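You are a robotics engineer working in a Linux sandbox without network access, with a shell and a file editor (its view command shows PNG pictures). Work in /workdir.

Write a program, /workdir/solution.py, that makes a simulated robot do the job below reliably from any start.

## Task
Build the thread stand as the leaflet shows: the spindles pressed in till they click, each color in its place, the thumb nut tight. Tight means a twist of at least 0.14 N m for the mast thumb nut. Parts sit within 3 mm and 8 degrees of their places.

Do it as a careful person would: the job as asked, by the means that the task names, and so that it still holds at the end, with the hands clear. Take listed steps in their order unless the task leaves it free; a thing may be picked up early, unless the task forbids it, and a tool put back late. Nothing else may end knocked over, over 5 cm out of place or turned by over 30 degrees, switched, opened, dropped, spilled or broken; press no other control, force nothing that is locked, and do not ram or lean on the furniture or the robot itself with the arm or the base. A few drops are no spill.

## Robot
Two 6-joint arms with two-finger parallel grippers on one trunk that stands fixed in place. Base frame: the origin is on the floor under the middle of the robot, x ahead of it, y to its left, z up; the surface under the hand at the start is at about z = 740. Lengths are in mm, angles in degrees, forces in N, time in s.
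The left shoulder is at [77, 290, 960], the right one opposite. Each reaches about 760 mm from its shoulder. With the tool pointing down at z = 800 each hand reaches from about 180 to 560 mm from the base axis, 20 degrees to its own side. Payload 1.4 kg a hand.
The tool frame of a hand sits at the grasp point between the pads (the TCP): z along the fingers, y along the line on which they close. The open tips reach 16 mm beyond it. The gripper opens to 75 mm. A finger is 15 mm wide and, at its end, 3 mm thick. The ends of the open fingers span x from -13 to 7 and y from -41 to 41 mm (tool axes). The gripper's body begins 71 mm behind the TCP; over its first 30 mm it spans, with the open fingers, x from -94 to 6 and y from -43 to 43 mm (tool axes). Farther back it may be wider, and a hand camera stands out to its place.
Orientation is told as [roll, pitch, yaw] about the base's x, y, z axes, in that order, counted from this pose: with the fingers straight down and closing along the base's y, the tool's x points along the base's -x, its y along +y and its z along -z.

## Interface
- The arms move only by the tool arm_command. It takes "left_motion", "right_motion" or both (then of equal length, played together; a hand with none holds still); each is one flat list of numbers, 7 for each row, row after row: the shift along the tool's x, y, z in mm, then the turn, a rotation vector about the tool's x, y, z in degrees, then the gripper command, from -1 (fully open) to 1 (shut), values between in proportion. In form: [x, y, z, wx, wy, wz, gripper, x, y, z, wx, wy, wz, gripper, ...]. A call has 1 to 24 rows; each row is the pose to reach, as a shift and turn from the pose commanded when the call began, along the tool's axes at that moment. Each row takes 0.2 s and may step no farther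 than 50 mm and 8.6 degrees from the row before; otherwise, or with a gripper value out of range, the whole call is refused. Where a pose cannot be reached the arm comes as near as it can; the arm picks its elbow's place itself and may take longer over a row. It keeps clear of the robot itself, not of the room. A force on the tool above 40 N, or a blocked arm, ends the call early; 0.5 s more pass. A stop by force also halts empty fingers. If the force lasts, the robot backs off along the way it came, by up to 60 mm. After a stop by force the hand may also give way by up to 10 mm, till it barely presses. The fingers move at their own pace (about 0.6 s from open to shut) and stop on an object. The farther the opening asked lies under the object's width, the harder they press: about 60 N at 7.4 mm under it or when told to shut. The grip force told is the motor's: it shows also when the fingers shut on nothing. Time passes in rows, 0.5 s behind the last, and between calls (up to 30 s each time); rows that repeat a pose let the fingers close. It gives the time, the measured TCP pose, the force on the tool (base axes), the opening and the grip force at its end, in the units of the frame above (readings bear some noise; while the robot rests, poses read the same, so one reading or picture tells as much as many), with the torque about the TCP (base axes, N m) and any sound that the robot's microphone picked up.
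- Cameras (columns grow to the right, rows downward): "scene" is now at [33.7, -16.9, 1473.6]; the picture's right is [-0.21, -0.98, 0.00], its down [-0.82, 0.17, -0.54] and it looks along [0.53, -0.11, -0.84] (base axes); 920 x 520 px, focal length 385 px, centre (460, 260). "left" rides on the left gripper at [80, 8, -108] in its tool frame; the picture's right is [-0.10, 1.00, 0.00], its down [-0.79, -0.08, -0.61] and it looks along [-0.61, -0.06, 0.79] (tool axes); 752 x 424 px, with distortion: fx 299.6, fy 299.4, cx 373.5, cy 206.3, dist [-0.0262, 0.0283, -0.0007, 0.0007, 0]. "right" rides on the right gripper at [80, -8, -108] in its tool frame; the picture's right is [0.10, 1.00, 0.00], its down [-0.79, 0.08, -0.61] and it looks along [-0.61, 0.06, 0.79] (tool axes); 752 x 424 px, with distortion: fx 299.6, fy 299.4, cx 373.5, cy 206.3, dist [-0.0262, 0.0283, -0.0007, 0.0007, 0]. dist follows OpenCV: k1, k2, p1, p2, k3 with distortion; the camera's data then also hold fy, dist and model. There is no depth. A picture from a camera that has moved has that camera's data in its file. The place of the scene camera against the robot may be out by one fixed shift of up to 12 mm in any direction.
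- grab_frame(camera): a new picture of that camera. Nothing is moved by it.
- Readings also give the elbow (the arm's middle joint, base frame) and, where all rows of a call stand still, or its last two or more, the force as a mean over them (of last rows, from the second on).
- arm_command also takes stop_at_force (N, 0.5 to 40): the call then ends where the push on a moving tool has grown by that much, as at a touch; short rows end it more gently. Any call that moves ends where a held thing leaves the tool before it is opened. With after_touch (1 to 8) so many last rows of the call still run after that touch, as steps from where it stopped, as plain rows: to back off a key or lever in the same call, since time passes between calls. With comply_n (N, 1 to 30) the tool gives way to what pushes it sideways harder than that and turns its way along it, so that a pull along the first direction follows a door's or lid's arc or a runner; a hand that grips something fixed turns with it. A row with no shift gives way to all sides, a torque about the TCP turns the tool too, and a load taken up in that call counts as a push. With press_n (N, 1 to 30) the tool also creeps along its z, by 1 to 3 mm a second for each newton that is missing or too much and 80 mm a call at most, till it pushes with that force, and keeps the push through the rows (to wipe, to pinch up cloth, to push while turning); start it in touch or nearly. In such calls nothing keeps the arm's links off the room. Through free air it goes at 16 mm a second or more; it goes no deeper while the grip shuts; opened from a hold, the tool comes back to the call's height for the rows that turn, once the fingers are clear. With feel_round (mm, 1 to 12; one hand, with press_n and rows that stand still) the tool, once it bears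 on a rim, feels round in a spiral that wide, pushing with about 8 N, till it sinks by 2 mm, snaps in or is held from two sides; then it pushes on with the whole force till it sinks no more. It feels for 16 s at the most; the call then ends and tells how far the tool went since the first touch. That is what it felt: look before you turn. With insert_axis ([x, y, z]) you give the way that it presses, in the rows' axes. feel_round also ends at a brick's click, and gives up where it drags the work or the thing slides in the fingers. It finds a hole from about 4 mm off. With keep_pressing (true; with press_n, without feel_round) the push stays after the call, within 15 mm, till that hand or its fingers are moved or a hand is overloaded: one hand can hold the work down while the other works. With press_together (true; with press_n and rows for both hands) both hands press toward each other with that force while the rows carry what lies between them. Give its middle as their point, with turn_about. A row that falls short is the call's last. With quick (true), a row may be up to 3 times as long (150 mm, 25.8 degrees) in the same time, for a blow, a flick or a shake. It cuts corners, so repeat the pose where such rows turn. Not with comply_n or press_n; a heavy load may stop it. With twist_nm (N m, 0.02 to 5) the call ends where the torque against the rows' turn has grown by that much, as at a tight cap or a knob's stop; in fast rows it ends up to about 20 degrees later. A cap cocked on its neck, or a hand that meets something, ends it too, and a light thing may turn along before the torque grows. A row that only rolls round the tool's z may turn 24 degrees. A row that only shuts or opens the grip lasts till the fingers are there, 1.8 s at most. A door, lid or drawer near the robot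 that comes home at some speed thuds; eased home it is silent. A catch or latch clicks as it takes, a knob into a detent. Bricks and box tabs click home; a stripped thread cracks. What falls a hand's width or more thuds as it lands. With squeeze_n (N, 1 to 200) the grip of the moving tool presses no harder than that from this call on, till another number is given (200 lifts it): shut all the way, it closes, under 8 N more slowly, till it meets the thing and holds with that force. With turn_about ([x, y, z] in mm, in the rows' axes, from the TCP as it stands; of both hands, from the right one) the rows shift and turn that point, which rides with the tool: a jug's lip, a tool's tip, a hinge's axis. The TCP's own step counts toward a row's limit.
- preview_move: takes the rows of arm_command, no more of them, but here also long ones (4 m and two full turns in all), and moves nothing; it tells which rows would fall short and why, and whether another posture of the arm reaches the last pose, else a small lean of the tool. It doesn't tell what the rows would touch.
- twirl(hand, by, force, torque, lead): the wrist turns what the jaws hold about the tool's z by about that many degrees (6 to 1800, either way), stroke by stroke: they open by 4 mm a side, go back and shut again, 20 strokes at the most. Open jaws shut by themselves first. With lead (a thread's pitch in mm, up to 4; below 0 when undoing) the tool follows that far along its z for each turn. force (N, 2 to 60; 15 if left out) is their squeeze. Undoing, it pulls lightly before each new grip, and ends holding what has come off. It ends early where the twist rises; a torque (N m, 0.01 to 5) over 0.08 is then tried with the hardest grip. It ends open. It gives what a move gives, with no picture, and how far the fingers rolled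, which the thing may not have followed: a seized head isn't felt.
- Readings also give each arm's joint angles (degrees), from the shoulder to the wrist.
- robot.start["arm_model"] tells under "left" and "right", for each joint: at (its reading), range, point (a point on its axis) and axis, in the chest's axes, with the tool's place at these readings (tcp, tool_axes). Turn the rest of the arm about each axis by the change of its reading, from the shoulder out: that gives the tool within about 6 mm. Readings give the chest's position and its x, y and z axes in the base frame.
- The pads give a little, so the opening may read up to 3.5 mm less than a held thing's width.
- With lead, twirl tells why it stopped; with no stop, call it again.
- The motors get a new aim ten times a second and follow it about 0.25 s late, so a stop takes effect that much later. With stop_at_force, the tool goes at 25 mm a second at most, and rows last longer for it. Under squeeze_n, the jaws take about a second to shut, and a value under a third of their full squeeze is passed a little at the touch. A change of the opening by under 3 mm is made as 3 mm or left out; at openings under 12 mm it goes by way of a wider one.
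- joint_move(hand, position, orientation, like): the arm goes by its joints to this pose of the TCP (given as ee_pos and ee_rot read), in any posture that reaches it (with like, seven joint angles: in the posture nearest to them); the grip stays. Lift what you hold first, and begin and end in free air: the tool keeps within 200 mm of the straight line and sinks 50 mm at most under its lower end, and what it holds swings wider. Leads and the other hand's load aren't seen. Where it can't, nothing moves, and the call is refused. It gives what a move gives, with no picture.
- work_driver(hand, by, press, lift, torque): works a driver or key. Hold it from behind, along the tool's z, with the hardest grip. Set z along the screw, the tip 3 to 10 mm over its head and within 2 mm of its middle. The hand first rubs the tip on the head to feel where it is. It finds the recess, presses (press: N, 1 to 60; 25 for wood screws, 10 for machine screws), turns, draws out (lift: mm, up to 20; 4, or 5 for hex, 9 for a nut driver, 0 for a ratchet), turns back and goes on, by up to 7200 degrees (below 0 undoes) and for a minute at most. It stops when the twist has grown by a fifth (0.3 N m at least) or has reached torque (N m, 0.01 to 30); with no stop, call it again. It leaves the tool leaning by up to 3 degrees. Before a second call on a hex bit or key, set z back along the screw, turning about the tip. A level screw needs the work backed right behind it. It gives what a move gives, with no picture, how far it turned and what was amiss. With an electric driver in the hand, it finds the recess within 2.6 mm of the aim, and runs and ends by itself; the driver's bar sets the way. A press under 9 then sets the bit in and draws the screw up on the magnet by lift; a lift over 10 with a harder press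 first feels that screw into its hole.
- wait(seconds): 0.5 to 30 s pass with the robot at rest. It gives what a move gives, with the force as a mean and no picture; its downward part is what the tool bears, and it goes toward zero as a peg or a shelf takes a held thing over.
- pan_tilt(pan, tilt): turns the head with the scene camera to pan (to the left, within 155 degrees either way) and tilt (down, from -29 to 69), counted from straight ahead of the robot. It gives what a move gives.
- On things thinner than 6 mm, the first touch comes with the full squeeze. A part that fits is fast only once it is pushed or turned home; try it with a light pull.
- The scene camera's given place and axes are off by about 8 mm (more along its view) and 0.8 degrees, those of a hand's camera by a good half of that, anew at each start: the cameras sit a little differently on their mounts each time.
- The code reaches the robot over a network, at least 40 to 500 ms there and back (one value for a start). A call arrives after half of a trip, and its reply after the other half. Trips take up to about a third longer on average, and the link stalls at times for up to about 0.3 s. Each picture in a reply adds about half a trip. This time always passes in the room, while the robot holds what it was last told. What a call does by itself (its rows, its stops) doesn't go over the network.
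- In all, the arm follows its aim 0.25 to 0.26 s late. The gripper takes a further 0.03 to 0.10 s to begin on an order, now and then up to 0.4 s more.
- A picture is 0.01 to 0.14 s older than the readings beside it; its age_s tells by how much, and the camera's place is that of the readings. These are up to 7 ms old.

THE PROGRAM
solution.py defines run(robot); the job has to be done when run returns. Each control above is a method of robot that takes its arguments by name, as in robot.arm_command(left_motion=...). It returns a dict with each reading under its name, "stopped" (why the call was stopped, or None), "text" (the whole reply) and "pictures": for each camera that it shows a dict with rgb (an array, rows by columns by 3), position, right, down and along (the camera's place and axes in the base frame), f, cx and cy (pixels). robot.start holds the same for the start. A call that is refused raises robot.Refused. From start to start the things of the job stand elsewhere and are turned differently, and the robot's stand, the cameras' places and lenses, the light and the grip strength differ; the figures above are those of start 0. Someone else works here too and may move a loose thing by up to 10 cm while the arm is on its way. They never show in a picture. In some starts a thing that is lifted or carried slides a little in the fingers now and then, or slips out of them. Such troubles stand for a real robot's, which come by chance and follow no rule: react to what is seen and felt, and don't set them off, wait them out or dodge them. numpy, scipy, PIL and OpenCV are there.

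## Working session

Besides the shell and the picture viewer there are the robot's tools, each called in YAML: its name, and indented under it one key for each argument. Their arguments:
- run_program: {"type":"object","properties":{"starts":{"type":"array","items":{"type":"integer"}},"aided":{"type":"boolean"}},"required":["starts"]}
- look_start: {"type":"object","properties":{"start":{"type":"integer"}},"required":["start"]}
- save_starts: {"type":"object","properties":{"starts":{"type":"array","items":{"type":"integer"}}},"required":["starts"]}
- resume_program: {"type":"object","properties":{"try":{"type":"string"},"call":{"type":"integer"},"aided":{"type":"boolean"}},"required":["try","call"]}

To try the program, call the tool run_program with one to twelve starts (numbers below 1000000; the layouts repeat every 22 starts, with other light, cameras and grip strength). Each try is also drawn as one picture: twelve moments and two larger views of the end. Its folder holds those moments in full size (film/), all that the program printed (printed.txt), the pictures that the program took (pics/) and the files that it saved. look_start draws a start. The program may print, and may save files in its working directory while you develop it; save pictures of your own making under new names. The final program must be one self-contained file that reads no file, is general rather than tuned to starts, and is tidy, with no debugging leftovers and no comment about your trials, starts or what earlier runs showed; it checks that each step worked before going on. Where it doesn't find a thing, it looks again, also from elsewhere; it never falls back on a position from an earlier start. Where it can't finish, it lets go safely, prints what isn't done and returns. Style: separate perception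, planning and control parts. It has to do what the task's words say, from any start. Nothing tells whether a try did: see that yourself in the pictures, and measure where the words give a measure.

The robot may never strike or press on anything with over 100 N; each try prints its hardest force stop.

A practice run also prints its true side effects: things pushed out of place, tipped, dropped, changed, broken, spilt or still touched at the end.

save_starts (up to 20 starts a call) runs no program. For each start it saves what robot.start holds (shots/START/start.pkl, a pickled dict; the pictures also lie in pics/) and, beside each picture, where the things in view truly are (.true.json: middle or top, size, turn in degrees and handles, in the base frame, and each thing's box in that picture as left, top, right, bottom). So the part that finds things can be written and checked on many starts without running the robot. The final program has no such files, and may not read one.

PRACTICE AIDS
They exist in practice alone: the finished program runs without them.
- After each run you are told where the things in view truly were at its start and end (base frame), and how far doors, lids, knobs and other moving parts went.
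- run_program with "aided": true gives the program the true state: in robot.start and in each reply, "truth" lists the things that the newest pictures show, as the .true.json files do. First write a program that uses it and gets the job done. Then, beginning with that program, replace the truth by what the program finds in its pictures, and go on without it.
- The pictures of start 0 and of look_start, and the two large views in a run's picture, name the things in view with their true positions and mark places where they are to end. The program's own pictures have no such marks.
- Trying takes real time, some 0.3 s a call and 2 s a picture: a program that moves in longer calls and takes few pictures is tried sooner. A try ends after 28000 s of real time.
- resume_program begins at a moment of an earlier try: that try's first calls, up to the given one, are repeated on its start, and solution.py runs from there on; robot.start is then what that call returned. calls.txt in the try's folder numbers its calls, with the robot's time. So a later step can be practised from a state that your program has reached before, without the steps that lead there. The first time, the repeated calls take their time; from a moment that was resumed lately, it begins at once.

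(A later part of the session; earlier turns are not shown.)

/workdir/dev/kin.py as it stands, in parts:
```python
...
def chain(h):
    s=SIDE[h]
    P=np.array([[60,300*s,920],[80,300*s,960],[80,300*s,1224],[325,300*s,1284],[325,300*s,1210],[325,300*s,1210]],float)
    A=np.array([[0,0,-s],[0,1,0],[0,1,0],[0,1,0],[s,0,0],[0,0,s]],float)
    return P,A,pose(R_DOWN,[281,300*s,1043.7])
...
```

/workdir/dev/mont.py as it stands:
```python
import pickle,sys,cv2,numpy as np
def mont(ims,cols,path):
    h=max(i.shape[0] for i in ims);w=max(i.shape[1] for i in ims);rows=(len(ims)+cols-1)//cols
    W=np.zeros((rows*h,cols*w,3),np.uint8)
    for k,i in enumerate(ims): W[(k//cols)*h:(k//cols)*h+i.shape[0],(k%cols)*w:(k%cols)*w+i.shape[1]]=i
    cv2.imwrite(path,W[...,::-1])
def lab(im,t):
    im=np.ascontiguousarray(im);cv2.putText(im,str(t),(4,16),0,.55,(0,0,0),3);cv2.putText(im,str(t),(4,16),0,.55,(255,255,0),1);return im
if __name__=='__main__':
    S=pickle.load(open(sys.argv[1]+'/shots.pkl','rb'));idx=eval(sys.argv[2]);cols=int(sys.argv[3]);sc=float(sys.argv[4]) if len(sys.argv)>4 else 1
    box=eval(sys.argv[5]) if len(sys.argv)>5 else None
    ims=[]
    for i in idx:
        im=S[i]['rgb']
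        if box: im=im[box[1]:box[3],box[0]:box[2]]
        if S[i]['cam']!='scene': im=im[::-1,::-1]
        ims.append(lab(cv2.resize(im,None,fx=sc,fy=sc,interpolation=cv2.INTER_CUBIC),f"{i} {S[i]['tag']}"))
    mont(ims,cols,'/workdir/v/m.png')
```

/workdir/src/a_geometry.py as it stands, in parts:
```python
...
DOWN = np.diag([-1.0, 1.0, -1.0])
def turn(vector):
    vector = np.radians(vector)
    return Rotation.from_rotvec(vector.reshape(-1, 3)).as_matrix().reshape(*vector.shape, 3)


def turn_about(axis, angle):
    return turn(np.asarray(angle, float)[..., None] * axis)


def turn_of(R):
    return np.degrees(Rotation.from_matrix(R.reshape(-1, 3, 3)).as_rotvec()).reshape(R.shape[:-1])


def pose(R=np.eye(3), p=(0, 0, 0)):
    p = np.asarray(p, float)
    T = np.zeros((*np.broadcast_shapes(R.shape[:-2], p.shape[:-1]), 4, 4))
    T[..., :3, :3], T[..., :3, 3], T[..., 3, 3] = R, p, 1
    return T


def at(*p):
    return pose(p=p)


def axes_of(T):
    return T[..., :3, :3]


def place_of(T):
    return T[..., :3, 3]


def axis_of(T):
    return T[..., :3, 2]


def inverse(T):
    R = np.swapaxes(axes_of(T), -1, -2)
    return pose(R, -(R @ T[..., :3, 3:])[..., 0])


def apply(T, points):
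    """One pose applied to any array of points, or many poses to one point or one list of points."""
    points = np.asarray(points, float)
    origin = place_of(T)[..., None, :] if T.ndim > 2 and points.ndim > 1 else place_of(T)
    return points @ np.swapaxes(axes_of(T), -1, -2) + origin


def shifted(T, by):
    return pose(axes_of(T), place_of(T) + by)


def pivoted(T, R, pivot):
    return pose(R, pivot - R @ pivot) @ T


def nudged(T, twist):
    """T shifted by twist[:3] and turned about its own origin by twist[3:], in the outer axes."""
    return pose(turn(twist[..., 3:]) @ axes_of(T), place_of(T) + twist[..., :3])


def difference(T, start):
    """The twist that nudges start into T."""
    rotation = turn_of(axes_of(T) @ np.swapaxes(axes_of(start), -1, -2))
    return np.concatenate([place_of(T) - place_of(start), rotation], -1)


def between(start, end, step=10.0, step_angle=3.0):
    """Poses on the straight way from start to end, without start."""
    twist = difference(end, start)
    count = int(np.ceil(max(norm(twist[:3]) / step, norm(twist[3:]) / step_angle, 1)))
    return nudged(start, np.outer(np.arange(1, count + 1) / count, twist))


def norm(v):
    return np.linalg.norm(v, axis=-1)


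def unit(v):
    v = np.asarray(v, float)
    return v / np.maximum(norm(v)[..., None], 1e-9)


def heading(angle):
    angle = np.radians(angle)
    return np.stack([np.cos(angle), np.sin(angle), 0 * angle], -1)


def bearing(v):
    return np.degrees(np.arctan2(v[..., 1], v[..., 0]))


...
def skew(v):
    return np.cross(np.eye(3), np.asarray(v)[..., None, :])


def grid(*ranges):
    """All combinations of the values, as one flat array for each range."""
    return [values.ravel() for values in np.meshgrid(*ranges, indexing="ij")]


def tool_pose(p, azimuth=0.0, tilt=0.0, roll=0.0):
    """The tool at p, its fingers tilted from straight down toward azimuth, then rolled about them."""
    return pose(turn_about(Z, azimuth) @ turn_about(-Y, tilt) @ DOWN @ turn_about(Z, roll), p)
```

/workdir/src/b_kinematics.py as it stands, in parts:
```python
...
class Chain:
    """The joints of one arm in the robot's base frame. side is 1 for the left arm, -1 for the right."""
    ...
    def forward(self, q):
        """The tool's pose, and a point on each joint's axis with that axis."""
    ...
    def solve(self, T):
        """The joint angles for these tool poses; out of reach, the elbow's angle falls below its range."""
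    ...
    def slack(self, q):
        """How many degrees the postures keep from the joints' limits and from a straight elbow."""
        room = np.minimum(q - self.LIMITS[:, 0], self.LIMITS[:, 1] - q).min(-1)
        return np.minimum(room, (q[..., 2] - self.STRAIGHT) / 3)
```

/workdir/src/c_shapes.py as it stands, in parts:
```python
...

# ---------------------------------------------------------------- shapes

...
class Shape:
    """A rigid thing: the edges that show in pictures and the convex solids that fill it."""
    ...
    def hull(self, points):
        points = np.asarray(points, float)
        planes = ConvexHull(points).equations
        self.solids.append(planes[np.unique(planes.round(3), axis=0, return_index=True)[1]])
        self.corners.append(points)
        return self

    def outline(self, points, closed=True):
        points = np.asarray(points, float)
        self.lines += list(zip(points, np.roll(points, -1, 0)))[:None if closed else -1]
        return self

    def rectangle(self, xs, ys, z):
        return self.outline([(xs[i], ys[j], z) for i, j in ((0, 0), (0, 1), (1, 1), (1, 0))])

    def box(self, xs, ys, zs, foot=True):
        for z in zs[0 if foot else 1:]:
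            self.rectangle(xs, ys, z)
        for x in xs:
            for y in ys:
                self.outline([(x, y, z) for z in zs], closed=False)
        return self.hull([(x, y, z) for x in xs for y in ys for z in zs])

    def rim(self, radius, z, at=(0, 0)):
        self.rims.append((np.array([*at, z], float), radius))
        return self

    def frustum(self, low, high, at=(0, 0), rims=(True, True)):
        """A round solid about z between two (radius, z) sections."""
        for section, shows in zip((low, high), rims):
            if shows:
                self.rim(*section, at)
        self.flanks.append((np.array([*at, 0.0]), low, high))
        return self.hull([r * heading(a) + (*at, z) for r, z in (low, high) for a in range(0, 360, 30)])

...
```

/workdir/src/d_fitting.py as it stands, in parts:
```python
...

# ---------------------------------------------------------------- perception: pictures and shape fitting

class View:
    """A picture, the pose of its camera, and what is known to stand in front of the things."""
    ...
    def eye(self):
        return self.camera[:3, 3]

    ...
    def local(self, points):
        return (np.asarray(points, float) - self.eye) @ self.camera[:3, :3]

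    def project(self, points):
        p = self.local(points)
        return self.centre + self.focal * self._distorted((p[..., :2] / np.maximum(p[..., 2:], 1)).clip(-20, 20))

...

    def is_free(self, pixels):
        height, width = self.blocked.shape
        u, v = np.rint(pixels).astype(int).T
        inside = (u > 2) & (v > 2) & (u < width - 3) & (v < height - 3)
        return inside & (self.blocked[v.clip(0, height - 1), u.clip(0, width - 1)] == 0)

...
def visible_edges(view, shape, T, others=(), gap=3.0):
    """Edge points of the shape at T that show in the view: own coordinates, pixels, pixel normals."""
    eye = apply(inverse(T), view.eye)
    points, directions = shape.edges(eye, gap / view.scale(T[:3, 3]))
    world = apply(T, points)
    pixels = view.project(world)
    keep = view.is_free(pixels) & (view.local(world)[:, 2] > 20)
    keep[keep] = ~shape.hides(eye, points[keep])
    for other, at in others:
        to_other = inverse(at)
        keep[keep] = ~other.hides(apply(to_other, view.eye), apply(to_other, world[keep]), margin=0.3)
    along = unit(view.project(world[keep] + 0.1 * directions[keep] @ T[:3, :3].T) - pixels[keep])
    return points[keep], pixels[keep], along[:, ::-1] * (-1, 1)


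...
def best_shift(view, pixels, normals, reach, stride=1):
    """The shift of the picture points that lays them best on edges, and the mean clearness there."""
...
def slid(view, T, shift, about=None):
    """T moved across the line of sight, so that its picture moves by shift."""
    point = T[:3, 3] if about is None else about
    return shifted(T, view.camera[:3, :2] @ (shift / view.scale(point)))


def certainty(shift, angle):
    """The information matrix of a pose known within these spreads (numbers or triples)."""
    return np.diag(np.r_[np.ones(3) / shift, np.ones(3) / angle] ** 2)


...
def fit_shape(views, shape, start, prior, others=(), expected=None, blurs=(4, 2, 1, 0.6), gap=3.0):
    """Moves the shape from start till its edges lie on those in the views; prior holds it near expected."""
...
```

```bash
cd /workdir; cut -c1-700 runs/008_start20/log.txt | grep -v '^right_\|^chest\|^head'
```

```text
clock: 1.2
left_ee_pos: [481.9, 168.4, 884.7]
left_ee_rot: [0.0, -35.7, -15.0]
left_ft_force: [0.9, -0.5, 0.8]
left_ft_torque: [-0.03, 0.05, -0.04]
left_grip_width: 75.0
left_grip_force: 0.1
left_joint angles: [17.7, 19.4, 0.0, 108.6, 16.4, 91.6, 2.2]
left_elbow: [162.8, 266.9, 1208.8]
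step [0. 0. 0.] [ 2.  -0.9  3.6] [-0.13 -0.48  0.1 ] [ 0.06 -0.2  -0.41  0.1   0.11  0.12] 2.0
step [0.5 0.  0. ] [ 2.  -0.9  3.6] [-0.13 -0.48  0.1 ] [ 0.09 -0.29 -0.27  0.07  0.13  0.14] 2.8
step [1. 0. 0.] [ 2.  -0.9  3.6] [-0.13 -0.48  0.1 ] [ 0.11 -0.38 -0.14  0.03  0.14  0.16] 3.6
step [1.5 0.  0. ] [ 1.6 -0.7  2.1] [-0.08 -0.29  0.  ] [ 0.1  -0.31  0.04 -0.03  0.07  0.08] 4.4
step [2. 0. 0.] [ 1.6 -0.7  2.1] [-0.08 -0.29  0.  ] [ 0.12 -0.41  0.17 -0.06  0.08  0.09] 5.2
step [2.5 0.  0. ] [ 1.5 -0.1  1.9] [-0.03 -0.1  -0.  ] [ 0.06 -0.42  0.15  0.17  0.04  0.05] 6.0
step [3. 0. 0.] [ 1.4 -0.4  0.7] [ 0.08 -0.02  0.06] [ 0.17 -0.34  0.3   0.05  0.2   0.14] 6.8
step [3.5 0.  0. ] [ 1.5 -0.4  0.8] [-0. -0. -0.] [ 0.15 -0.43  0.39  0.03  0.08  0.12] 7.5
step [4. 0. 0.] [ 2.4 -0.5  0.4] [-0. -0. -0.] [ 0.14 -0.31  0.33 -0.02  0.08  0.12] 8.3
step [3.5 0.  0. ] [ 2.4 -0.5  0.4] [-0. -0. -0.] [ 0.12 -0.21  0.2   0.02  0.07  0.1 ] 9.1
step [3. 0. 0.] [ 2.4 -0.5  0.4] [-0. -0. -0.] [ 0.1  -0.12  0.07  0.05  0.06  0.08] 9.9
step [2.5 0.  0. ] [ 2.5 -0.2  0.4] [-0.  -0.   0.1] [ 0.04 -0.02 -0.07  0.09  0.08  0.12] 10.7
step [2. 0. 0.] [ 2.4 -0.5  0.4] [-0. -0. -0.] [ 0.05  0.07 -0.2   0.13  0.03  0.04] 11.5
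step [1.5 0.  0. ] [ 1.1 -1.1 -0.7] [ 0.11  0.08 -0.04] [ 0.2   0.12 -0.03  0.02  0.15  0.09] 12.3
step [1. 0. 0.] [ 1.5 -0.2 -0.9] [0.03 0.1  0.  ] [ 0.    0.25 -0.17  0.02 -0.    0.01] 13.1
step [0.5 0.  0. ] [ 0.5 -0.7 -1.2] [0.13 0.17 0.06] [ 0.14  0.28 -0.17  0.1   0.17  0.12] 13.9
step [0. 0. 0.] [-0.1 -0.7 -0.8] [0.13 0.17 0.06] [ 0.14  0.22 -0.2   0.18  0.18  0.12] 14.7
step [0. 0. 0.] [ 0.  -0.6 -0.9] [0.13 0.17 0.06] [ 0.13  0.24 -0.2   0.17  0.16  0.11] 15.5
step [0.  0.5 0. ] [ 0.  -0.6 -0.9] [0.13 0.17 0.06] [ 0.2   0.27 -0.24  0.18  0.21  0.17] 16.2
step [0. 1. 0.] [ 0.1  0.1 -1.1] [0.13 0.17 0.06] [ 0.16  0.3  -0.23  0.14  0.19  0.14] 17.0
step [0.  1.5 0. ] [ 0.2  0.5 -1.1] [0.13 0.17 0.06] [ 0.17  0.32 -0.26  0.15  0.19  0.15] 17.8
step [0. 2. 0.] [ 0.4  0.8 -1.1] [0.13 0.17 0.06] [ 0.19  0.37 -0.33  0.17  0.2   0.16] 18.6
step [0.  2.5 0. ] [ 0.3  2.4 -1.3] [0.16 0.27 0.16] [ 0.06  0.37 -0.32  0.26  0.18  0.13] 19.4
step [0. 3. 0.] [ 0.3  2.4 -1.3] [0.16 0.27 0.16] [ 0.13  0.4  -0.36  0.27  0.22  0.19] 20.2
step [0.  3.5 0. ] [ 0.5  2.9 -0.9] [0.13 0.17 0.16] [ 0.12  0.34 -0.33  0.2   0.22  0.19] 21.0
step [0. 4. 0.] [-0.6  3.5 -1.6] [0.16 0.27 0.16] [ 0.15  0.25 -0.08  0.14  0.24  0.21] 21.8
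step [0.  3.5 0. ] [-0.6  3.5 -1.7] [0.18 0.37 0.16] [ 0.08  0.29 -0.15  0.27  0.19  0.16] 22.6
step [0. 3. 0.] [-0.6  3.5 -1.7] [0.18 0.37 0.16] [ 0.01  0.26 -0.11  0.26  0.15  0.1 ] 23.4
step [0.  2.5 0. ] [-0.8  2.5 -2.2] [0.18 0.37 0.06] [ 0.07  0.3  -0.04  0.15  0.13  0.07] 24.2
step [0. 2. 0.] [-0.8  2.5 -2.1] [0.18 0.37 0.06] [ 0.    0.26 -0.01  0.15  0.09  0.01] 25.0
step [0.  1.5 0. ] [-0.9  2.2 -2.1] [0.18 0.37 0.06] [-0.02  0.23  0.03  0.14  0.07 -0.01] 25.8
step [0. 1. 0.] [-0.9  2.1 -1.7] [0.18 0.37 0.06] [-0.08  0.17  0.02  0.22  0.04 -0.06] 26.5
step [0.  0.5 0. ] [-1.2  1.3 -2. ] [0.18 0.37 0.06] [-0.02  0.16  0.11  0.14  0.07 -0.01] 27.3
step [0. 0. 0.] [-1.2  1.3 -2. ] [0.18 0.37 0.06] [-0.1   0.13  0.15  0.13  0.03 -0.07] 28.1
step [0. 0. 0.] [-1.2  1.3 -2. ] [0.18 0.37 0.06] [-0.1   0.13  0.15  0.13  0.03 -0.07] 28.9
step [0.  0.  0.5] [-1.2  1.3 -2. ] [0.18 0.37 0.06] [-0.1   0.17  0.21  0.02  0.03 -0.07] 29.7
step [0. 0. 1.] [0.  0.1 0.1] [ 0.13  0.17 -0.04] [ 0.01  0.2  -0.14  0.14  0.04 -0.07] 30.5
step [0.  0.  1.5] [0.1 0.2 0.2] [0.05 0.19 0.  ] [-0.04  0.25 -0.11  0.06 -0.03 -0.03] 31.3
step [0. 0. 2.] [-0.1  0.2  0.2] [ 0.05  0.19 -0.1 ] [-0.04  0.25  0.01 -0.07 -0.09 -0.11] 32.1
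step [0.  0.  2.5] [0.1 0.3 0.9] [ 0.05  0.19 -0.1 ] [-0.07  0.27 -0.06 -0.01 -0.1  -0.13] 32.9
step [0. 0. 3.] [-0.1  0.8  1.3] [0.08 0.29 0.  ] [-0.12  0.27 -0.08  0.11 -0.08 -0.09] 33.7
step [0.  0.  3.5] [ 0.1 -0.1  2. ] [ 0.08  0.29 -0.1 ] [-0.01  0.34 -0.23  0.19 -0.07 -0.08] 34.5
step [0. 0. 4.] [ 0.1 -0.1  1.9] [ 0.08  0.29 -0.1 ] [-0.01  0.39 -0.16  0.06 -0.07 -0.08] 35.2
step [0.  0.  3.5] [ 0.  -0.1  1.9] [ 0.08  0.29 -0.1 ] [-0.01  0.33 -0.19  0.16 -0.07 -0.08] 36.0
step [0. 0. 3.] [ 0.1 -0.1  1.8] [ 0.05  0.19 -0.1 ] [-0.01  0.25 -0.14  0.08 -0.07 -0.08] 36.8
step [0.  0.  2.5] [0.2 0.2 1.7] [0.05 0.19 0.  ] [-0.04  0.22 -0.19  0.17 -0.03 -0.03] 37.6
step [0. 0. 2.] [ 0.1 -0.1  1.7] [0.05 0.19 0.  ] [ 0.01  0.17 -0.25  0.28 -0.    0.01] 38.4
step [0.  0.  1.5] [ 0.1 -0.1  1.7] [0.05 0.19 0.  ] [ 0.01  0.13 -0.32  0.39 -0.    0.01] 39.2
step [0. 0. 1.] [0.4 0.2 1.5] [0.05 0.19 0.  ] [-0.05  0.14 -0.41  0.47 -0.04 -0.04] 40.0
step [0.  0.  0.5] [ 0.3 -0.2  1.5] [0.05 0.19 0.  ] [ 0.01  0.1  -0.48  0.58 -0.    0.01] 40.8
step [0. 0. 0.] [ 0.5 -0.4  1.4] [0.03 0.1  0.  ] [ 0.03  0.05 -0.47  0.52  0.02  0.03] 41.6
kick10 [0.35 0.82 0.33] [1.8 0.5 3.6] [-0.1  -0.39  0.1 ] [ 0.   -0.24 -0.3   0.15  0.07  0.07] 43.0
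kick10 [-1.3   0.91  0.45] [-0.1  1.1  4.4] [-0.08 -0.29  0.1 ] [-0.06 -0.32 -0.41  0.43  0.03  0.02] 44.4
kick10 [-0.54  0.58  0.36] [0.1 0.1 4.1] [-0.1  -0.39 -0.1 ] [ 0.03 -0.43 -0.16  0.19 -0.03 -0.07] 45.8
kick10 [0.29 0.03 0.55] [1.4 0.1 4.1] [-0.1  -0.39  0.  ] [-0.05 -0.36 -0.21  0.17 -0.02 -0.05] 47.2
kick10 [-0.74 -0.16 -0.48] [-0.3 -0.6  3.3] [-0.1  -0.39 -0.1 ] [ 0.03 -0.48 -0.1   0.18 -0.02 -0.06] 48.5
kick10 [ 0.6   0.04 -0.29] [1.8 0.2 3.7] [-0.1  -0.39  0.  ] [-0.07 -0.39 -0.28  0.27 -0.03 -0.07] 49.9
kick10 [-0.78 -0.26  0.01] [ 0.8 -0.4  4. ] [-0.1  -0.39 -0.1 ] [-0.06 -0.3  -0.41  0.3  -0.08 -0.14] 51.3
kick10 [-0.28  1.29  1.01] [0.4 0.6 3.2] [-0.08 -0.29  0.  ] [ 0.07 -0.21 -0.12  0.04  0.05  0.05] 52.7
down20 [-2.71 -1.89 -0.17] [-1.9 -1.5  2.2] [-0.05 -0.19  0.  ] [-0.09 -0.21 -0.22  0.22 -0.04 -0.08] 54.9
down20 [-0.42  0.21  0.22] [-0.2 -0.4  3. ] [ 0.03 -0.21  0.06] [ 0.13 -0.29 -0.2   0.3   0.18  0.1 ] 57.1
down20 [ 2.12 -1.11 -0.38] [ 2.5 -1.4  2.9] [ 0.   -0.31  0.06] [ 0.07 -0.39 -0.15  0.24  0.15  0.05] 59.3
down20 [2.04 0.65 0.66] [2.8 1.  3.2] [ 0.   -0.31  0.16] [-0.02 -0.28 -0.11  0.09  0.16  0.06] 61.6
down20 [-0.51 -1.65  0.17] [-0.3 -1.2  1.8] [-0.03 -0.1  -0.  ] [-0.07 -0.2  -0.09  0.19 -0.04 -0.06] 63.8
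down20 [ 0.11 -1.23 -0.68] [ 0.2 -1.4  1.4] [-0.03 -0.1  -0.  ] [ 0.02 -0.22 -0.17  0.29  0.02  0.02] 66.0
down20 [-0.07 -0.94 -0.1 ] [ 1.  -1.   2.1] [-0.05 -0.19  0.1 ] [-0.02 -0.11 -0.3   0.22  0.05  0.06] 68.2
down20 [ 0.1   0.04 -0.51] [-0.4  0.1  1.7] [-0.03 -0.1   0.1 ] [ 0.03 -0.36 -0.01  0.27  0.08  0.1 ] 70.4
dither [0.59 0.89 0.32] [0.2 0.5 1. ] [-0.  -0.  -0.2] [ 0.04 -0.12 -0.01  0.12 -0.09 -0.13] 73.8
dither [-0.82  0.73 -0.5 ] [-1.3  1.5 -0.8] [ 0.03  0.1  -0.1 ] [-0.11 -0.05  0.1   0.05 -0.12 -0.17] 77.2
dither [ 0.88 -1.07  0.91] [ 0.1 -0.4 -0.5] [-0.16  0.04 -0.21] [-0.16 -0.06  0.45 -0.39 -0.35 -0.22] 80.6
dither [-0.02 -1.25 -0.31] [-1.5 -1.8 -1.2] [ 0.03  0.1  -0.2 ] [ 0.11 -0.11  0.32 -0.12 -0.05 -0.07] 84.0
dither [ 0.05  0.27 -0.98] [-1.   1.2 -1.8] [-0.13  0.14 -0.01] [-0.16 -0.12  0.33 -0.12 -0.24 -0.05] 87.3
dither [-1.11  0.2  -0.47] [-0.7  0.5 -1. ] [ 0.16 -0.04  0.11] [ 0.03  0.11 -0.03 -0.08  0.21  0.02] 90.8
dither [ 0.24  0.76 -1.65] [-0.2  1.6 -2.9] [-0.03  0.21 -0.06] [-0.15  0.1   0.08  0.01 -0.19 -0.12] 94.1
dither [ 0.25  1.22 -0.3 ] [-0.9  1.8 -0.2] [-0.08  0.02 -0.06] [-0.07 -0.26  0.34 -0.08 -0.14 -0.06] 97.5
jm [-0.81  0.75  0.25] [-1.2  1.  -0.1] [-0.08  0.02 -0.06] [-0.06 -0.06  0.17 -0.12 -0.14 -0.05] 98.3
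jm [ 0.9  -0.35 -1.48] [-0.4  0.7 -0.6] [-0.18 -0.05 -0.11] [-0.18 -0.45  0.46 -0.11 -0.3  -0.15] 99.1
jm [-0.11 -0.45  0.78] [-0.7  0.4 -0.5] [-0.16  0.04 -0.21] [-0.2  -0.05  0.39 -0.35 -0.37 -0.24] 99.9
jm [ 0.19 -1.63 -1.2 ] [-0.7 -0.9 -0.6] [-0.16  0.04 -0.21] [-0.17 -0.27  0.24  0.03 -0.35 -0.22] 100.7
jm [ 0.88  0.68 -0.64] [-0.3  1.  -0.6] [-0.16  0.04 -0.01] [-0.06 -0.25  0.34 -0.1  -0.18  0.03] 101.5
jm [-0.    0.45  0.47] [-0.5  0.3 -0.4] [-0.16  0.04 -0.11] [-0.04 -0.01  0.24 -0.23 -0.23 -0.04] 102.3
jm [ 0.88  0.26 -0.09] [-0.4  0.2 -0.5] [-0.16  0.04 -0.11] [-0.02 -0.21  0.39 -0.19 -0.21 -0.02] 103.1
jm [-0.26  1.06 -2.25] [-0.1  0.6 -0.9] [-0.21 -0.15 -0.12] [-0.03 -0.19  0.02 -0.03 -0.21 -0.03] 103.9
clock: 103.9
left_ee_pos: [479.9, 170.6, 879.1]
left_ee_rot: [-0.2, -35.2, -15.0]
left_ft_force: [-0.2, 0.3, 0.6]
left_ft_torque: [-0.04, 0.02, 0.0]
left_grip_width: 75.0
left_grip_force: 0.1
left_joint angles: [17.4, 19.7, 0.0, 109.4, 15.7, 91.3, 2.0]
left_elbow: [164.1, 267.2, 1209.1]
{'stopped': None, 'text': 'every row is in reach', 'every row is in reach': '', 'pictures': {}}
touch [  0.   0. -55.] [ -1.    0.  -33.1] [-0.07  0.12  0.1 ] [ 0.01 -4.03 -0.37  4.48 -0.12  0.11] 107.3
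clock: 107.3
left_ee_pos: [299.0, 170.0, 756.9]
left_ee_rot: [-0.1, 0.1, -14.9]
left_ft_force: [-0.3, 0.4, -0.1]
left_ft_torque: [0.01, 0.01, -0.02]
left_grip_width: 75.0
left_grip_force: 0.0
left_joint angles: [26.6, 29.9, 0.0, 123.4, 26.8, 89.9, 11.7]
left_elbow: [194.9, 231.9, 1189.2]
left joints allow a turn about the tool's z of: [140.0, -110.0]
stopped in row 9 (left hand): the force on the tool changed by as much as was asked; the commanded pose now lies on the row's line, as far along as the tool got stopped in row 9 (left hand): the force on the tool changed by as much as was asked; the commanded pose now lies on the row's line, as far along as the tool got
still [  0.   0. -55.] [ -0.9   0.2 -33.2] [0.03 0.1  0.1 ] [ 0.02 -4.   -0.38  4.49 -0.02  0.12] 108.5
clock: 108.5
left_ee_pos: [299.1, 170.2, 756.8]
left_ee_rot: [0.0, 0.1, -14.9]
left_ft_force: [0.3, 0.3, 0.2]
left_mean force: [-0.11, -0.1, 0.25]
left_ft_torque: [0.04, 0.03, 0.0]
left_grip_width: 75.0
left_grip_force: 0.0
left_joint angles: [26.6, 29.9, 0.0, 123.4, 26.8, 89.9, 11.7]
left_elbow: [194.9, 231.9, 1189.2]
left joints allow a turn about the tool's z of: [140.0, -110.0]
up20 [  0.   0. -55.] [ -2.3  -0.1 -15.9] [0.08 0.29 0.  ] [ 0.17 -6.96 -1.02  8.28 -0.06  0.17] 109.3
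clock: 109.3
left_ee_pos: [297.7, 169.9, 774.1]
left_ee_rot: [0.0, 0.3, -15.0]
left_ft_force: [0.8, 0.3, -1.3]
left_ft_torque: [-0.02, 0.03, -0.02]
left_grip_width: 75.0
left_grip_force: 0.2
left_joint angles: [26.7, 27.0, 0.0, 122.7, 30.6, 89.9, 11.7]
left_elbow: [185.0, 237.0, 1195.1]
left joints allow a turn about the tool's z of: [140.0, -110.0]
```

```bash
cd /workdir; cat > src/c_things.py <<'EOF'
import numpy as np
from a_geometry import *
from c_shapes import *

# ======================================================================== the kit and the gripper
# The stand's frame has its origin under the middle of the base, on the parts board; x points away from the robot.

TABLE = -11.0
BOARD_X, BOARD_Y = (-76.3, 183.0), (-359.7, 359.7)
PLATE_TOP = 18.0
HOLES = [np.array([-25.5, y, PLATE_TOP]) for y in (75.0, 0.0, -75.0)]
SOCKET = np.array([38.5, 0.0, 40.0])
PIN = np.array([38.5, -80.0, 39.5])
PIN_SHOULDER = 22.0
RACK_HOLES = [np.array([-31.5, y, 16.0]) for y in (168.0, 210.0, 252.0)]


def add_base(shape):
    shape.box((-56.5, 18.2), (-109.8, 109.8), (2.7, PLATE_TOP)).box((18.2, 56.0), (-109.8, 109.8), (2.7, 9.7))
    for hole in HOLES:
        shape.rim(4.25, PLATE_TOP, hole[:2])
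    shape.box(SOCKET[0] + np.array([-12.9, 12.9]), (-12.9, 12.9), (9.7, SOCKET[2]))
    shape.rectangle(SOCKET[0] + np.array([-6.4, 6.4]), (-6.4, 6.4), SOCKET[2])
    return shape.frustum((7.8, 9.7), (7.8, PIN_SHOULDER), PIN[:2]).frustum((2.65, PIN_SHOULDER), (2.65, PIN[2]), PIN[:2])


def add_board(shape):
    shape.box(BOARD_X, BOARD_Y, (TABLE, -0.2), foot=False)
    return shape.box((-43.4, -19.4), (150.2, 270.1), (0, 15.8))


BASE, BOARD, STAND = add_base(Shape()), add_board(Shape()), add_board(add_base(Shape()))


def camera_mount(side):
    along, right = unit([-0.6093, -0.06 * side, 0.7906]), unit([-0.0977 * side, 0.9952, 0])
    down = unit(np.cross(along, right))
    return pose(np.c_[np.cross(down, along), down, along], (81.2, 7.3 * side, -107.9))


def finger_outline(opening):
    """The edges of the fingers that the hand's camera sees clearly, in the tool's frame."""
    corners = np.array([(8.4, 22.3, -48), (7.3, 7.8, -10.7), (7.6, 2.85, 15.8), (7.6, 0, 15.8), (-6, 0, 14.8),
                        (-43.6, 1.8, -30)]) + opening / 2 * Y
    return Shape().outline(corners, closed=False).outline(corners * (1, -1, 1), closed=False)


def gripper_shape(opening):
    """The fingers and the gripper's body, in the tool's frame."""
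    sections = [((-6, 7.5), 3, 15.7), ((-27.5, 7.5), 8, -10.5), ((-64, 8.5), 25, -54), ((-64, 8.5), 25, -75)]
    shape = Shape()
    for side in (-1, 1):
        for pair in zip(sections, sections[1:]):
            shape.hull([(x, side * (opening / 2 + y), z) for xs, thick, z in pair for x in xs for y in (0, thick)])
    shape.block((-94, 9), (-opening / 2 - 26, opening / 2 + 26), (-75, -56))
    return shape.block((-94, 9), (-46, 46), (-110, -66))
EOF
python3 - <<'EOF'
import re
p='/workdir/src/c_shapes.py';s=open(p).read()
s=s.replace("""        return self.hull([(x, y, z) for x in xs for y in ys for z in zs])

    def rim""","""        return self.block(xs, ys, zs)

    def rim""").replace("""    def outline(self""","""    def block(self, xs, ys, zs):
        return self.hull(np.transpose(grid(xs, ys, zs)))

    def outline(self""").replace("# ---------------------------------------------------------------- shapes","# ======================================================================== shapes")
s=s.replace("at=(0, 0)","centre=(0, 0)").replace("[*at,","[*centre,").replace("self.rim(*section, at)","self.rim(*section, centre)").replace("(*at, z)","(*centre, z)")
open(p,'w').write(s)
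EOF
cat > src/e_calibration.py <<'EOF'
import numpy as np
from a_geometry import *
from b_kinematics import *
from c_things import *
from d_fitting import *

# ======================================================================== perception: where a hand truly is


class Calibration:
    """Turns an arm's readings into its true pose in the stand's frame.

    A Kalman filter over the arm's errors. Its last six states hold what is left over near the latest posture.
    """

    LOCAL_SPAN = 30.0

    def __init__(self, chain, robot_base, q):
        self.chain, self.robot_base = chain, robot_base
        self.posture, self.anchor, self.play = q, q, np.zeros(6)
        count = self.features(q).shape[-1]
        self.mean, self.covariance = np.zeros(count), np.eye(count)

    def follow(self, q):
        """Keeps track of the side of its backlash that each joint lies on."""
        self.play = np.clip(self.play + (q - self.posture) / 0.2, -1, 1)
        self.posture = q

    def features(self, q):
        """For each error of the arm, the twist that one standard deviation of it gives the tool."""
        T, points, axes = self.chain.forward(q)
        p = place_of(T)[..., None, :]
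        same = np.broadcast_to(np.eye(3), axes_of(T).shape)

        def shifts(directions):
            return np.concatenate([directions, 0 * directions], -1)

        def turns(about, through):
            return np.concatenate([np.radians(np.cross(about, p - through)), about], -1)

        joints = turns(axes, points)
        waves = [size * joints * wave(np.radians(rate * q))[..., None]
                 for rate, size in ((2, 0.6), (4, 0.2)) for wave in (np.sin, np.cos)]
        stretch = [3.0 * shifts(same) * (p - (450, 0, 880))[..., i, None] / 100 for i in range(3)]
        rows = [2.5 * joints, 15.0 * shifts(same), turns(same, points[..., :1, :]), *waves, *stretch,
                2.0 * shifts(np.swapaxes(axes_of(T), -1, -2)), 0.07 * joints * self.play[:, None],
                0.9 * shifts(same), 0.15 * turns(same, p)]
        rows = np.concatenate(rows, -2).reshape(*q.shape[:-1], -1, 2, 3) @ axes_of(self.robot_base).T
        return np.swapaxes(rows.reshape(*q.shape[:-1], -1, 6), -1, -2)

    def _kept(self, q):
        """For each state, how much of it still holds at this posture."""
        kept = np.ones((*q.shape[:-1], len(self.mean)))
        kept[..., -6:] = np.exp(-norm(q - self.anchor) / self.LOCAL_SPAN)[..., None]
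        return kept

    def error(self, q):
        return (self.features(q) @ (self.mean * self._kept(q))[..., None])[..., 0]

    def true_pose(self, reading):
        return nudged(self.robot_base @ reading, self.error(self.chain.solve(reading)))

    def reading_for(self, T):
        """The reading at which the tool truly is at T."""
        to_robot = inverse(self.robot_base)
        reading = to_robot @ nudged(T, -self.error(self.posture))
        for _ in range(3):
            q = self.chain.solve(reading)
            q[..., 2] = np.maximum(q[..., 2], self.chain.STRAIGHT)
            reading = to_robot @ nudged(T, -self.error(q))
        return reading

    def spread(self):
        """Moves the filter on to the present posture, and gives the covariance of the tool's twist there."""
        kept = self._kept(self.posture) * np.r_[np.ones(len(self.mean) - 6), np.full(6, 0.97)]
        self.mean = self.mean * kept
        self.covariance = self.covariance * np.outer(kept, kept) + np.diag(1 - kept ** 2)
        self.anchor = self.posture
        features = self.features(self.posture)
        return features @ self.covariance @ features.T

    def learn(self, twist, evidence):
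        """Takes in a twist of the tool that was fitted with spread() as its prior and this evidence."""
        features = self.features(self.posture)
        prior = np.linalg.inv(features @ self.covariance @ features.T)
        gain = self.covariance @ features.T @ prior
        self.mean = self.mean + gain @ twist
        self.covariance = self.covariance - gain @ (np.linalg.inv(prior) - np.linalg.inv(prior + evidence)) @ gain.T


def find_camera_mount(view, side, opening):
    """Where the camera sits on the gripper, from the fingers in its picture; None if they don't show well."""
    view.camera = camera_mount(side)
    outline = finger_outline(opening)
    starts = [at(*axis_of(view.camera) * depth) for depth in range(-15, 16, 3)]
    start = best_starts(view, outline, starts, reach=30, stride=2)[0]
    fit = fit_shape([view], outline, start, certainty(5, 0.4), expected=np.eye(4))
    return inverse(fit.T) @ view.camera if fit.support > 0.6 else None


def fit_stand(view, tool, spread, others):
    """Fits the stand in a hand's picture. Gives the twist that corrects the tool, its evidence and the fit."""
    lever = -np.block([[np.eye(3), np.radians(skew(place_of(tool)))], [np.zeros((3, 3)), np.eye(3)]])
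    covariance = lever @ spread @ lever.T
    prior, sight = np.linalg.inv(covariance), axis_of(view.camera)
    shift, angle = np.sqrt(np.trace(spread[:3, :3]) / 3), np.sqrt(np.trace(spread[3:, 3:]) / 3)
    starts, blurs = [np.eye(4)], (3, 2, 1, 0.6)
    if shift > 2 or angle > 0.5:
        depths, rolls = grid(steps(2 * shift, 8), steps(2 * angle, 2.5))
        starts = [shifted(pivoted(np.eye(4), turn(sight * roll), view.eye), sight * depth)
                  for depth, roll in zip(depths, rolls)]
        reach = min(int(5 * shift + 12 * angle), 70)
        starts = best_starts(view, STAND, starts, reach, stride=2 + reach // 40, others=others, gap=7)[:3]
        blurs = (6, 4, 3, 2, 1, 0.6)
    fit = max((fit_shape([view], STAND, start, prior, others, np.eye(4), blurs) for start in starts),
              key=lambda fit: fit.support)
    return difference(inverse(fit.T) @ tool, tool), lever.T @ fit.evidence @ lever, fit
EOF
python3 - <<'EOF'
p='/workdir/src/d_fitting.py';s=open(p).read()
s=s.replace("# ---------------------------------------------------------------- perception","# ======================================================================== perception")
s=s.replace('''def certainty(''','''def best_starts(view, shape, starts, reach, stride=1, others=(), gap=3.0):
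    """The poses, each slid to where its edges match best, the best match first."""
    scored = []
    for T in starts:
        points, pixels, normals = visible_edges(view, shape, T, others, gap)
        shift, score = best_shift(view, pixels, normals, reach, stride) if len(points) else (np.zeros(2), 0)
        scored.append((score, slid(view, T, shift, apply(T, points.mean(0)) if len(points) else None)))
    return [T for _, T in sorted(scored, key=lambda pair: -pair[0])]


def certainty(''')
s=s.replace('''    def is_free(self''','''    def silhouette(self, shape, T, grow=0):
        mask = np.zeros_like(self.blocked)
        for corners in shape.corners:
            points = apply(T, corners)
            if (self.local(points)[:, 2] > 10).all():
                cv2.fillConvexPoly(mask, cv2.convexHull(np.rint(self.project(points)).astype(np.int32)), 1)
        return cv2.dilate(mask, np.ones((2 * grow + 1,) * 2, np.uint8))

    def is_free(self''')
s=s.replace("for other, at in others:\n        to_other = inverse(at)","for other, where in others:\n        to_other = inverse(where)")
open(p,'w').write(s)
p='/workdir/src/a_geometry.py';s=open(p).read()
s=s.replace('''def tool_pose(''','''def steps(reach, step):
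    """Values a step apart that cover -reach to reach, 0 among them."""
    count = int(round(reach / step))
    return step * np.arange(-count, count + 1.0)


def tool_pose(''')
open(p,'w').write(s)
EOF
cat > src/h_control.py <<'EOF'
import numpy as np
from scipy.spatial.transform import Rotation
from a_geometry import *
from b_kinematics import *
from c_things import *
from d_fitting import *
from e_calibration import *

# ======================================================================== control

FULL_OPENING = 75.0


class Link:
    """The robot's controls, and its latest readings."""

    def __init__(self, robot):
        self.robot, self.readings, self.arms = robot, robot.start, []

    def call(self, name, **arguments):
        reply = getattr(self.robot, name)(**arguments)
        if "left_ee_pos" in reply:
            self.readings = reply
            for arm in self.arms:
                arm.calibration.follow(arm.posture)
        return reply

    def view(self, camera):
        return View(self.call("grab_frame", camera=camera)["pictures"][camera])


class Arm:
    """One arm with its gripper and camera. Poses are true poses in the stand's frame unless named readings."""

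    def __init__(self, link, name):
        self.link, self.name = link, name
        self.side = 1 if name == "left" else -1
        self.chain = Chain(self.side)
        self.mount = camera_mount(self.side)
        self.aim, self.grip = self.reading, -1.0
        self.set_robot_base(np.eye(4))
        link.arms.append(self)

    def set_robot_base(self, robot_base):
        self.calibration = Calibration(self.chain, robot_base, self.posture)

    def read(self, key):
        return np.array(self.link.readings[f"{self.name}_{key}"], float)

    @property
    def reading(self):
        return pose(Rotation.from_euler("xyz", self.read("ee_rot"), degrees=True).as_matrix() @ DOWN, self.read("ee_pos"))

    @property
    def posture(self):
        return self.chain.solve(self.reading)

    @property
    def tool(self):
        return self.calibration.true_pose(self.reading)

    @property
    def opening(self):
        return float(self.read("grip_width"))

    def _rows(self, aims, **options):
        steps = inverse(self.aim) @ np.asarray(aims)
        rows = np.c_[place_of(steps), turn_of(axes_of(steps)), np.full(len(steps), self.grip)]
        reply = self.link.call("arm_command", **{self.name + "_motion": rows.ravel().tolist()}, **options)
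        gave_way = reply["stopped"] or "press_n" in options or "comply_n" in options
        self.aim = self.reading if gave_way else aims[-1]
        return reply

    def play(self, aims, **options):
        """Sends the arm through these readings, one row each, till the end or a stop."""
        for first in range(0, len(aims), 24):
            reply = self._rows(aims[first:first + 24], **options)
            if reply["stopped"]:
                break
        return reply

    def jump(self, reading):
        """Goes by the joints to a reading, which also makes the commanded pose known exactly."""
        q = self.chain.solve(reading)
        angles = Rotation.from_matrix(axes_of(reading) @ DOWN).as_euler("xyz", degrees=True)
        reply = self.link.call("joint_move", hand=self.name, position=place_of(reading).tolist(),
                               orientation=angles.tolist(), like=[q[0], q[1], 0.0, *q[2:]])
        self.aim = self.reading if reply["stopped"] else reading
        return reply

    def go_straight(self, T, step=10.0, **options):
        """Moves the commanded pose on a straight line to T."""
        line = between(self.calibration.true_pose(self.aim), T, step, 0.4 * step if step < 15 else 6)
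        return self.play(self.calibration.reading_for(line), **options)

    def shift(self, by, step=10.0, **options):
        return self.go_straight(shifted(self.calibration.true_pose(self.aim), by), step, **options)

    def rest(self, rows=2, **options):
        return self._rows([self.aim] * rows, **options)

    def settle(self, T, tolerance=0.7, tries=5):
        """Corrects the commanded pose till the readings put the tool at T across the vertical."""
        for _ in range(tries):
            miss = difference(self.calibration.reading_for(T), self.reading)
            if norm(miss[:2]) < tolerance and abs(miss[2]) < 3 * tolerance:
                break
            self._rows([nudged(self.aim, miss.clip(-6, 6) * (0.8, 0.8, 0.5, 0.5, 0.5, 0.5))] * 2)

    def open_to(self, opening):
        self.grip = float(np.clip(1 - 2 * opening / FULL_OPENING, -1, 1))
        return self.rest(1)

    def close(self, force):
        self.grip = 1.0
        return self.rest(2, squeeze_n=force)

    def view(self):
        """A picture from the hand's camera, with the gripper masked out."""
        view, tool = self.link.view(self.name), self.tool
        view.camera = tool @ self.mount
        view.blocked |= view.silhouette(gripper_shape(self.opening), tool, grow=3)
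        return view

    def anchored_view(self, others=()):
        """A picture whose camera has been placed by the stand, where that shows; it also improves the calibration."""
        spread = self.calibration.spread()
        view = self.view()
        twist, evidence, fit = fit_stand(view, self.tool, spread, others)
        view.anchored = fit.count > 60 and fit.support > 0.3
        if view.anchored:
            self.calibration.learn(twist, evidence)
            view.camera = self.tool @ self.mount
        view.fit, view.twist = fit, twist
        return view
EOF
cat > dev/lab.py <<'EOF'
"development harness: logging of calls and pictures"
import sys,time,pickle,cv2,numpy as np
sys.path[:0]=['/workdir/src','/workdir/dev']
from h_control import *
from dbg import draw,around
from mont import mont
np.set_printoptions(precision=2,suppress=True,linewidth=200)
F=open('log.txt','w',buffering=1)
def log(*a): print(*a,file=F)
STATE={'truth':{},'n':0}
KNOWN=('left','right','chest','head','clock','text','truth','pictures','arm_model','stopped','taken')
class Spy:
    def __init__(s,robot): s.robot=robot;s.start=robot.start;s.Refused=robot.Refused;s.note(robot.start)
    def note(s,r): STATE['last_truth']=r.get('truth') or STATE.get('last_truth')
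    def __getattr__(s,name):
        def call(**k):
            t=time.time();r=getattr(s.robot,name)(**k);STATE['n']+=1;s.note(r)
            if name!='grab_frame':
                h=k.get('hand') or ('left' if 'left_motion' in k else 'right')
                o={a:b for a,b in k.items() if not a.endswith('motion') and a not in('hand','like','position','orientation')}
                extra=[l for l in r['text'].split('\n') if not l.startswith(KNOWN)]
                if o or extra or STATE.get('verbose'): log(f"   #{STATE['n']} t{r['clock']} {name[:5]} {h[0]} {o} p{r[h+'_ee_pos']} F{r[h+'_ft_force']} M{r[h+'_ft_torque']} w{r[h+'_grip_width']} g{r[h+'_grip_force']}",*[e[:260] for e in extra])
            return r
        return call
def truth(name,base):
    return [(np.array(t['centre'])-base,t.get('yaw'),t.get('tilt')) for t in STATE['last_truth'] if name in t['name'] and 'centre' in t]
def view_pose(arm,target,height,tilt=0,ang=20,daz=0):
    target=np.array(target,float);az=azimuth(arm,target)+daz
    c=target+height*Z-heading(az)*height*np.tan(np.radians(37.6+tilt-ang));T=tool_pose([0,0,0],az,tilt)
    return shifted(T,c-axes_of(T)@place_of(arm.mount))
def azimuth(arm,p): return float(bearing(np.array(p)-apply(arm.calibration.robot_base,arm.chain.points[0])))
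def fly(arm,T):
    r=arm.calibration.reading_for(T);q=arm.chain.solve(r);assert arm.chain.slack(q)>0,(q,T);return arm.jump(r)
SHOTS=[]
def keep(v,tag,**k):
    SHOTS.append(dict(rgb=v.rgb.astype(np.uint8),camera=v.camera,focal=v.focal,centre=v.centre,dist=v.distortion,blocked=np.packbits(v.blocked),tag=tag,cam='hand',truth=STATE['last_truth'],**k))
def save(): pickle.dump(SHOTS,open('shots.pkl','wb'))
def look(arm,tag,others=()):
    t=time.time();v=arm.anchored_view(others);keep(v,tag,tool=arm.tool,opening=arm.opening)
    log('look',len(SHOTS)-1,tag,arm.name,'sup %.2f n %d'%(v.fit.support,v.fit.count),v.twist,'%.1fs'%(time.time()-t));return v
def boot(robot,base,hands=('left','right')):
    link=Link(Spy(robot));A={h:Arm(link,h) for h in('left','right')}
    for a in A.values(): a.jump(tool_pose([200,480*a.side,1000],40*a.side))
    for h in hands:
        a=A[h];a.set_robot_base(at(*-np.array(base,float)))
        fly(a,view_pose(a,[0,0,10],250,15,15))
        a.mount=find_camera_mount(link.view(h),a.side,a.opening);log('mount',difference(a.mount,camera_mount(a.side)))
        look(a,'cal');fly(a,view_pose(a,[0,60*a.side,10],190,30,25));look(a,'cal');fly(a,view_pose(a,[0,130*a.side,10],200,5,10));look(a,'cal')
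        a.jump(tool_pose([200,480*a.side,1000],40*a.side))
    return link,A['left'],A['right']
EOF
cat > solution.py <<'EOF'
import sys;sys.path.insert(0,'/workdir/dev')
from lab import *
def run(robot):
  try:
    base=np.array([454.5,-70,751]);link,L,R=boot(robot,base,['left'])
    STATE['verbose']=1
    for i in range(2):
        s=RACK_HOLES[i];az=azimuth(L,s);G=tool_pose(s+52*Z,az,30)
        L.open_to(40)
        fly(L,shifted(G,70*Z));look(L,'over spindle');L.go_straight(G);L.settle(G);look(L,'at spindle');log('miss',difference(L.tool,G))
        L.close(60);look(L,'closed');held=inverse(L.tool)@at(*s)
        L.shift(40*Z,5);look(L,'lifted');log('truth',truth('spindle',base),place_of(L.tool@held))
        h=HOLES[i];goal=lambda z:pose(turn_about(Z,azimuth(L,h)-az),h+z*Z)@inverse(held)
        L.shift(40*Z);fly(L,goal(80));L.go_straight(goal(22));look(L,'over hole');L.settle(goal(20));look(L,'over hole');log('truth',truth('spindle',base),place_of(L.tool@held))
        L.shift(-12*Z,3,stop_at_force=5);log('at',place_of(L.tool@held));look(L,'touch')
        L.rest(6,press_n=25,feel_round=4,insert_axis=list(axes_of(L.tool).T@-Z));log('at',place_of(L.tool@held));look(L,'felt');log('truth',truth('spindle',base),truth('stand base',base))
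        L.shift(-15*Z,2,stop_at_force=32);log('at',place_of(L.tool@held));look(L,'pushed');log('truth',truth('spindle',base),truth('stand base',base))
        L.open_to(40);L.shift(90*Z);look(L,'end');log('truth',truth('spindle',base),truth('stand base',base))
    L.open_to(0);G=tool_pose([-85,-40,24],azimuth(L,[-85,-40,0]),0);fly(L,shifted(G,90*Z));L.go_straight(G);L.shift(45*X,3,stop_at_force=20);look(L,'push base');log(truth('stand base',base),truth('board',base));L.shift(-30*X);L.shift(80*Z)
  finally: save()
EOF
```

```text
(no output)
```

run_program:
  starts: [20]
  aided: true

```text
start 20: the program crashed; ended at 100 s after 68 calls; force stops 0; side effects: none; picture: runs/009_start20/film.png
truly, at the start (base frame, mm): cone holder middle [683.0, 125.0, 754.0], turned -2.0 degrees; red thread cone middle [382.0, -398.0, 780.0], turned 149.0 degrees; cone holder middle [586.0, 283.0, 765.0], turned 175.0 degrees; yellow thread cone middle [349.0, -203.0, 769.0], turned 85.0 degrees; cone holder middle [420.0, 267.0, 765.0], turned -51.0 degrees; blue thread cone middle [402.0, -287.0, 780.0], turned 139.0 degrees; square mast middle [588.0, 115.0, 765.0], turned 43.0 degrees; guide bar middle [577.0, -270.0, 763.0], turned -90.0 degrees; wound bobbin middle [369.0, -57.0, 751.0], turned -161.0 degrees; spindle middle [423.0, 182.0, 797.0], turned -90.0 degrees; spindle middle [423.0, 140.0, 797.0], turned -90.0 degrees; spindle middle [423.0, 98.0, 797.0], turned -90.0 degrees; mast thumb nut middle [578.0, -115.0, 758.0], turned -90.0 degrees; thread stand base middle [454.0, -70.0, 771.0], turned -90.0 degrees; thread stand parts board middle [508.0, -70.0, 753.0], turned -90.0 degrees
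truly, at the end (base frame, mm): red thread cone middle [382.0, -398.0, 780.0], turned 149.0 degrees; yellow thread cone middle [349.0, -203.0, 769.0], turned 85.0 degrees; cone holder middle [420.0, 267.0, 765.0], turned -51.0 degrees; blue thread cone middle [402.0, -287.0, 780.0], turned 139.0 degrees; square mast middle [588.0, 114.0, 765.0], turned 43.0 degrees; guide bar middle [577.0, -270.0, 763.0], turned -90.0 degrees; wound bobbin middle [369.0, -56.0, 751.0], turned -159.0 degrees; spindle middle [423.0, 182.0, 797.0], turned -90.0 degrees; spindle middle [429.0, -70.0, 799.0], turned -104.0 degrees; spindle middle [429.0, 5.0, 799.0], turned -98.0 degrees; mast thumb nut middle [578.0, -115.0, 758.0], turned -90.0 degrees; thread stand base middle [455.0, -70.0, 771.0], turned -90.0 degrees; thread stand parts board middle [508.0, -70.0, 753.0], turned -90.0 degrees
truly, parts that move: jar sealer pump slides from 0 (shut) to 40 (open) mm: -0 at the start, -0 to -0 on the way, -0 at the end
Traceback (most recent call last):
  File "solution.py", line 19, in run
    L.open_to(0);G=tool_pose([-85,-40,24],azimuth(L,[-85,-40,0]),0);fly(L,shifted(G,90*Z));L.go_straight(G);L.shift(45*X,3,stop_at_force=20);look(L,'push base');log(truth('stand base',base),truth('board',base));L.shift(-30*X);L.shift(80*Z)
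                                                                    ~~~^^^^^^^^^^^^^^^^^^^
  File "/workdir/dev/lab.py", line 33, in fly
    r=arm.calibration.reading_for(T);q=arm.chain.solve(r);assert arm.chain.slack(q)>0,(q,T);return arm.jump(r)
                                                                 ^^^^^^^^^^^^^^^^^^^^
AssertionError: (array([ 52.4 ,  75.3 , -39.82,  92.22,  89.37,  -1.35]), array([[ -0.6,   0.8,   0. , -85. ],
       [  0.8,   0.6,   0. , -40. ],
       [  0. ,   0. ,  -1. , 114. ],
       [  0. ,   0. ,   0. ,   1. ]]))
```

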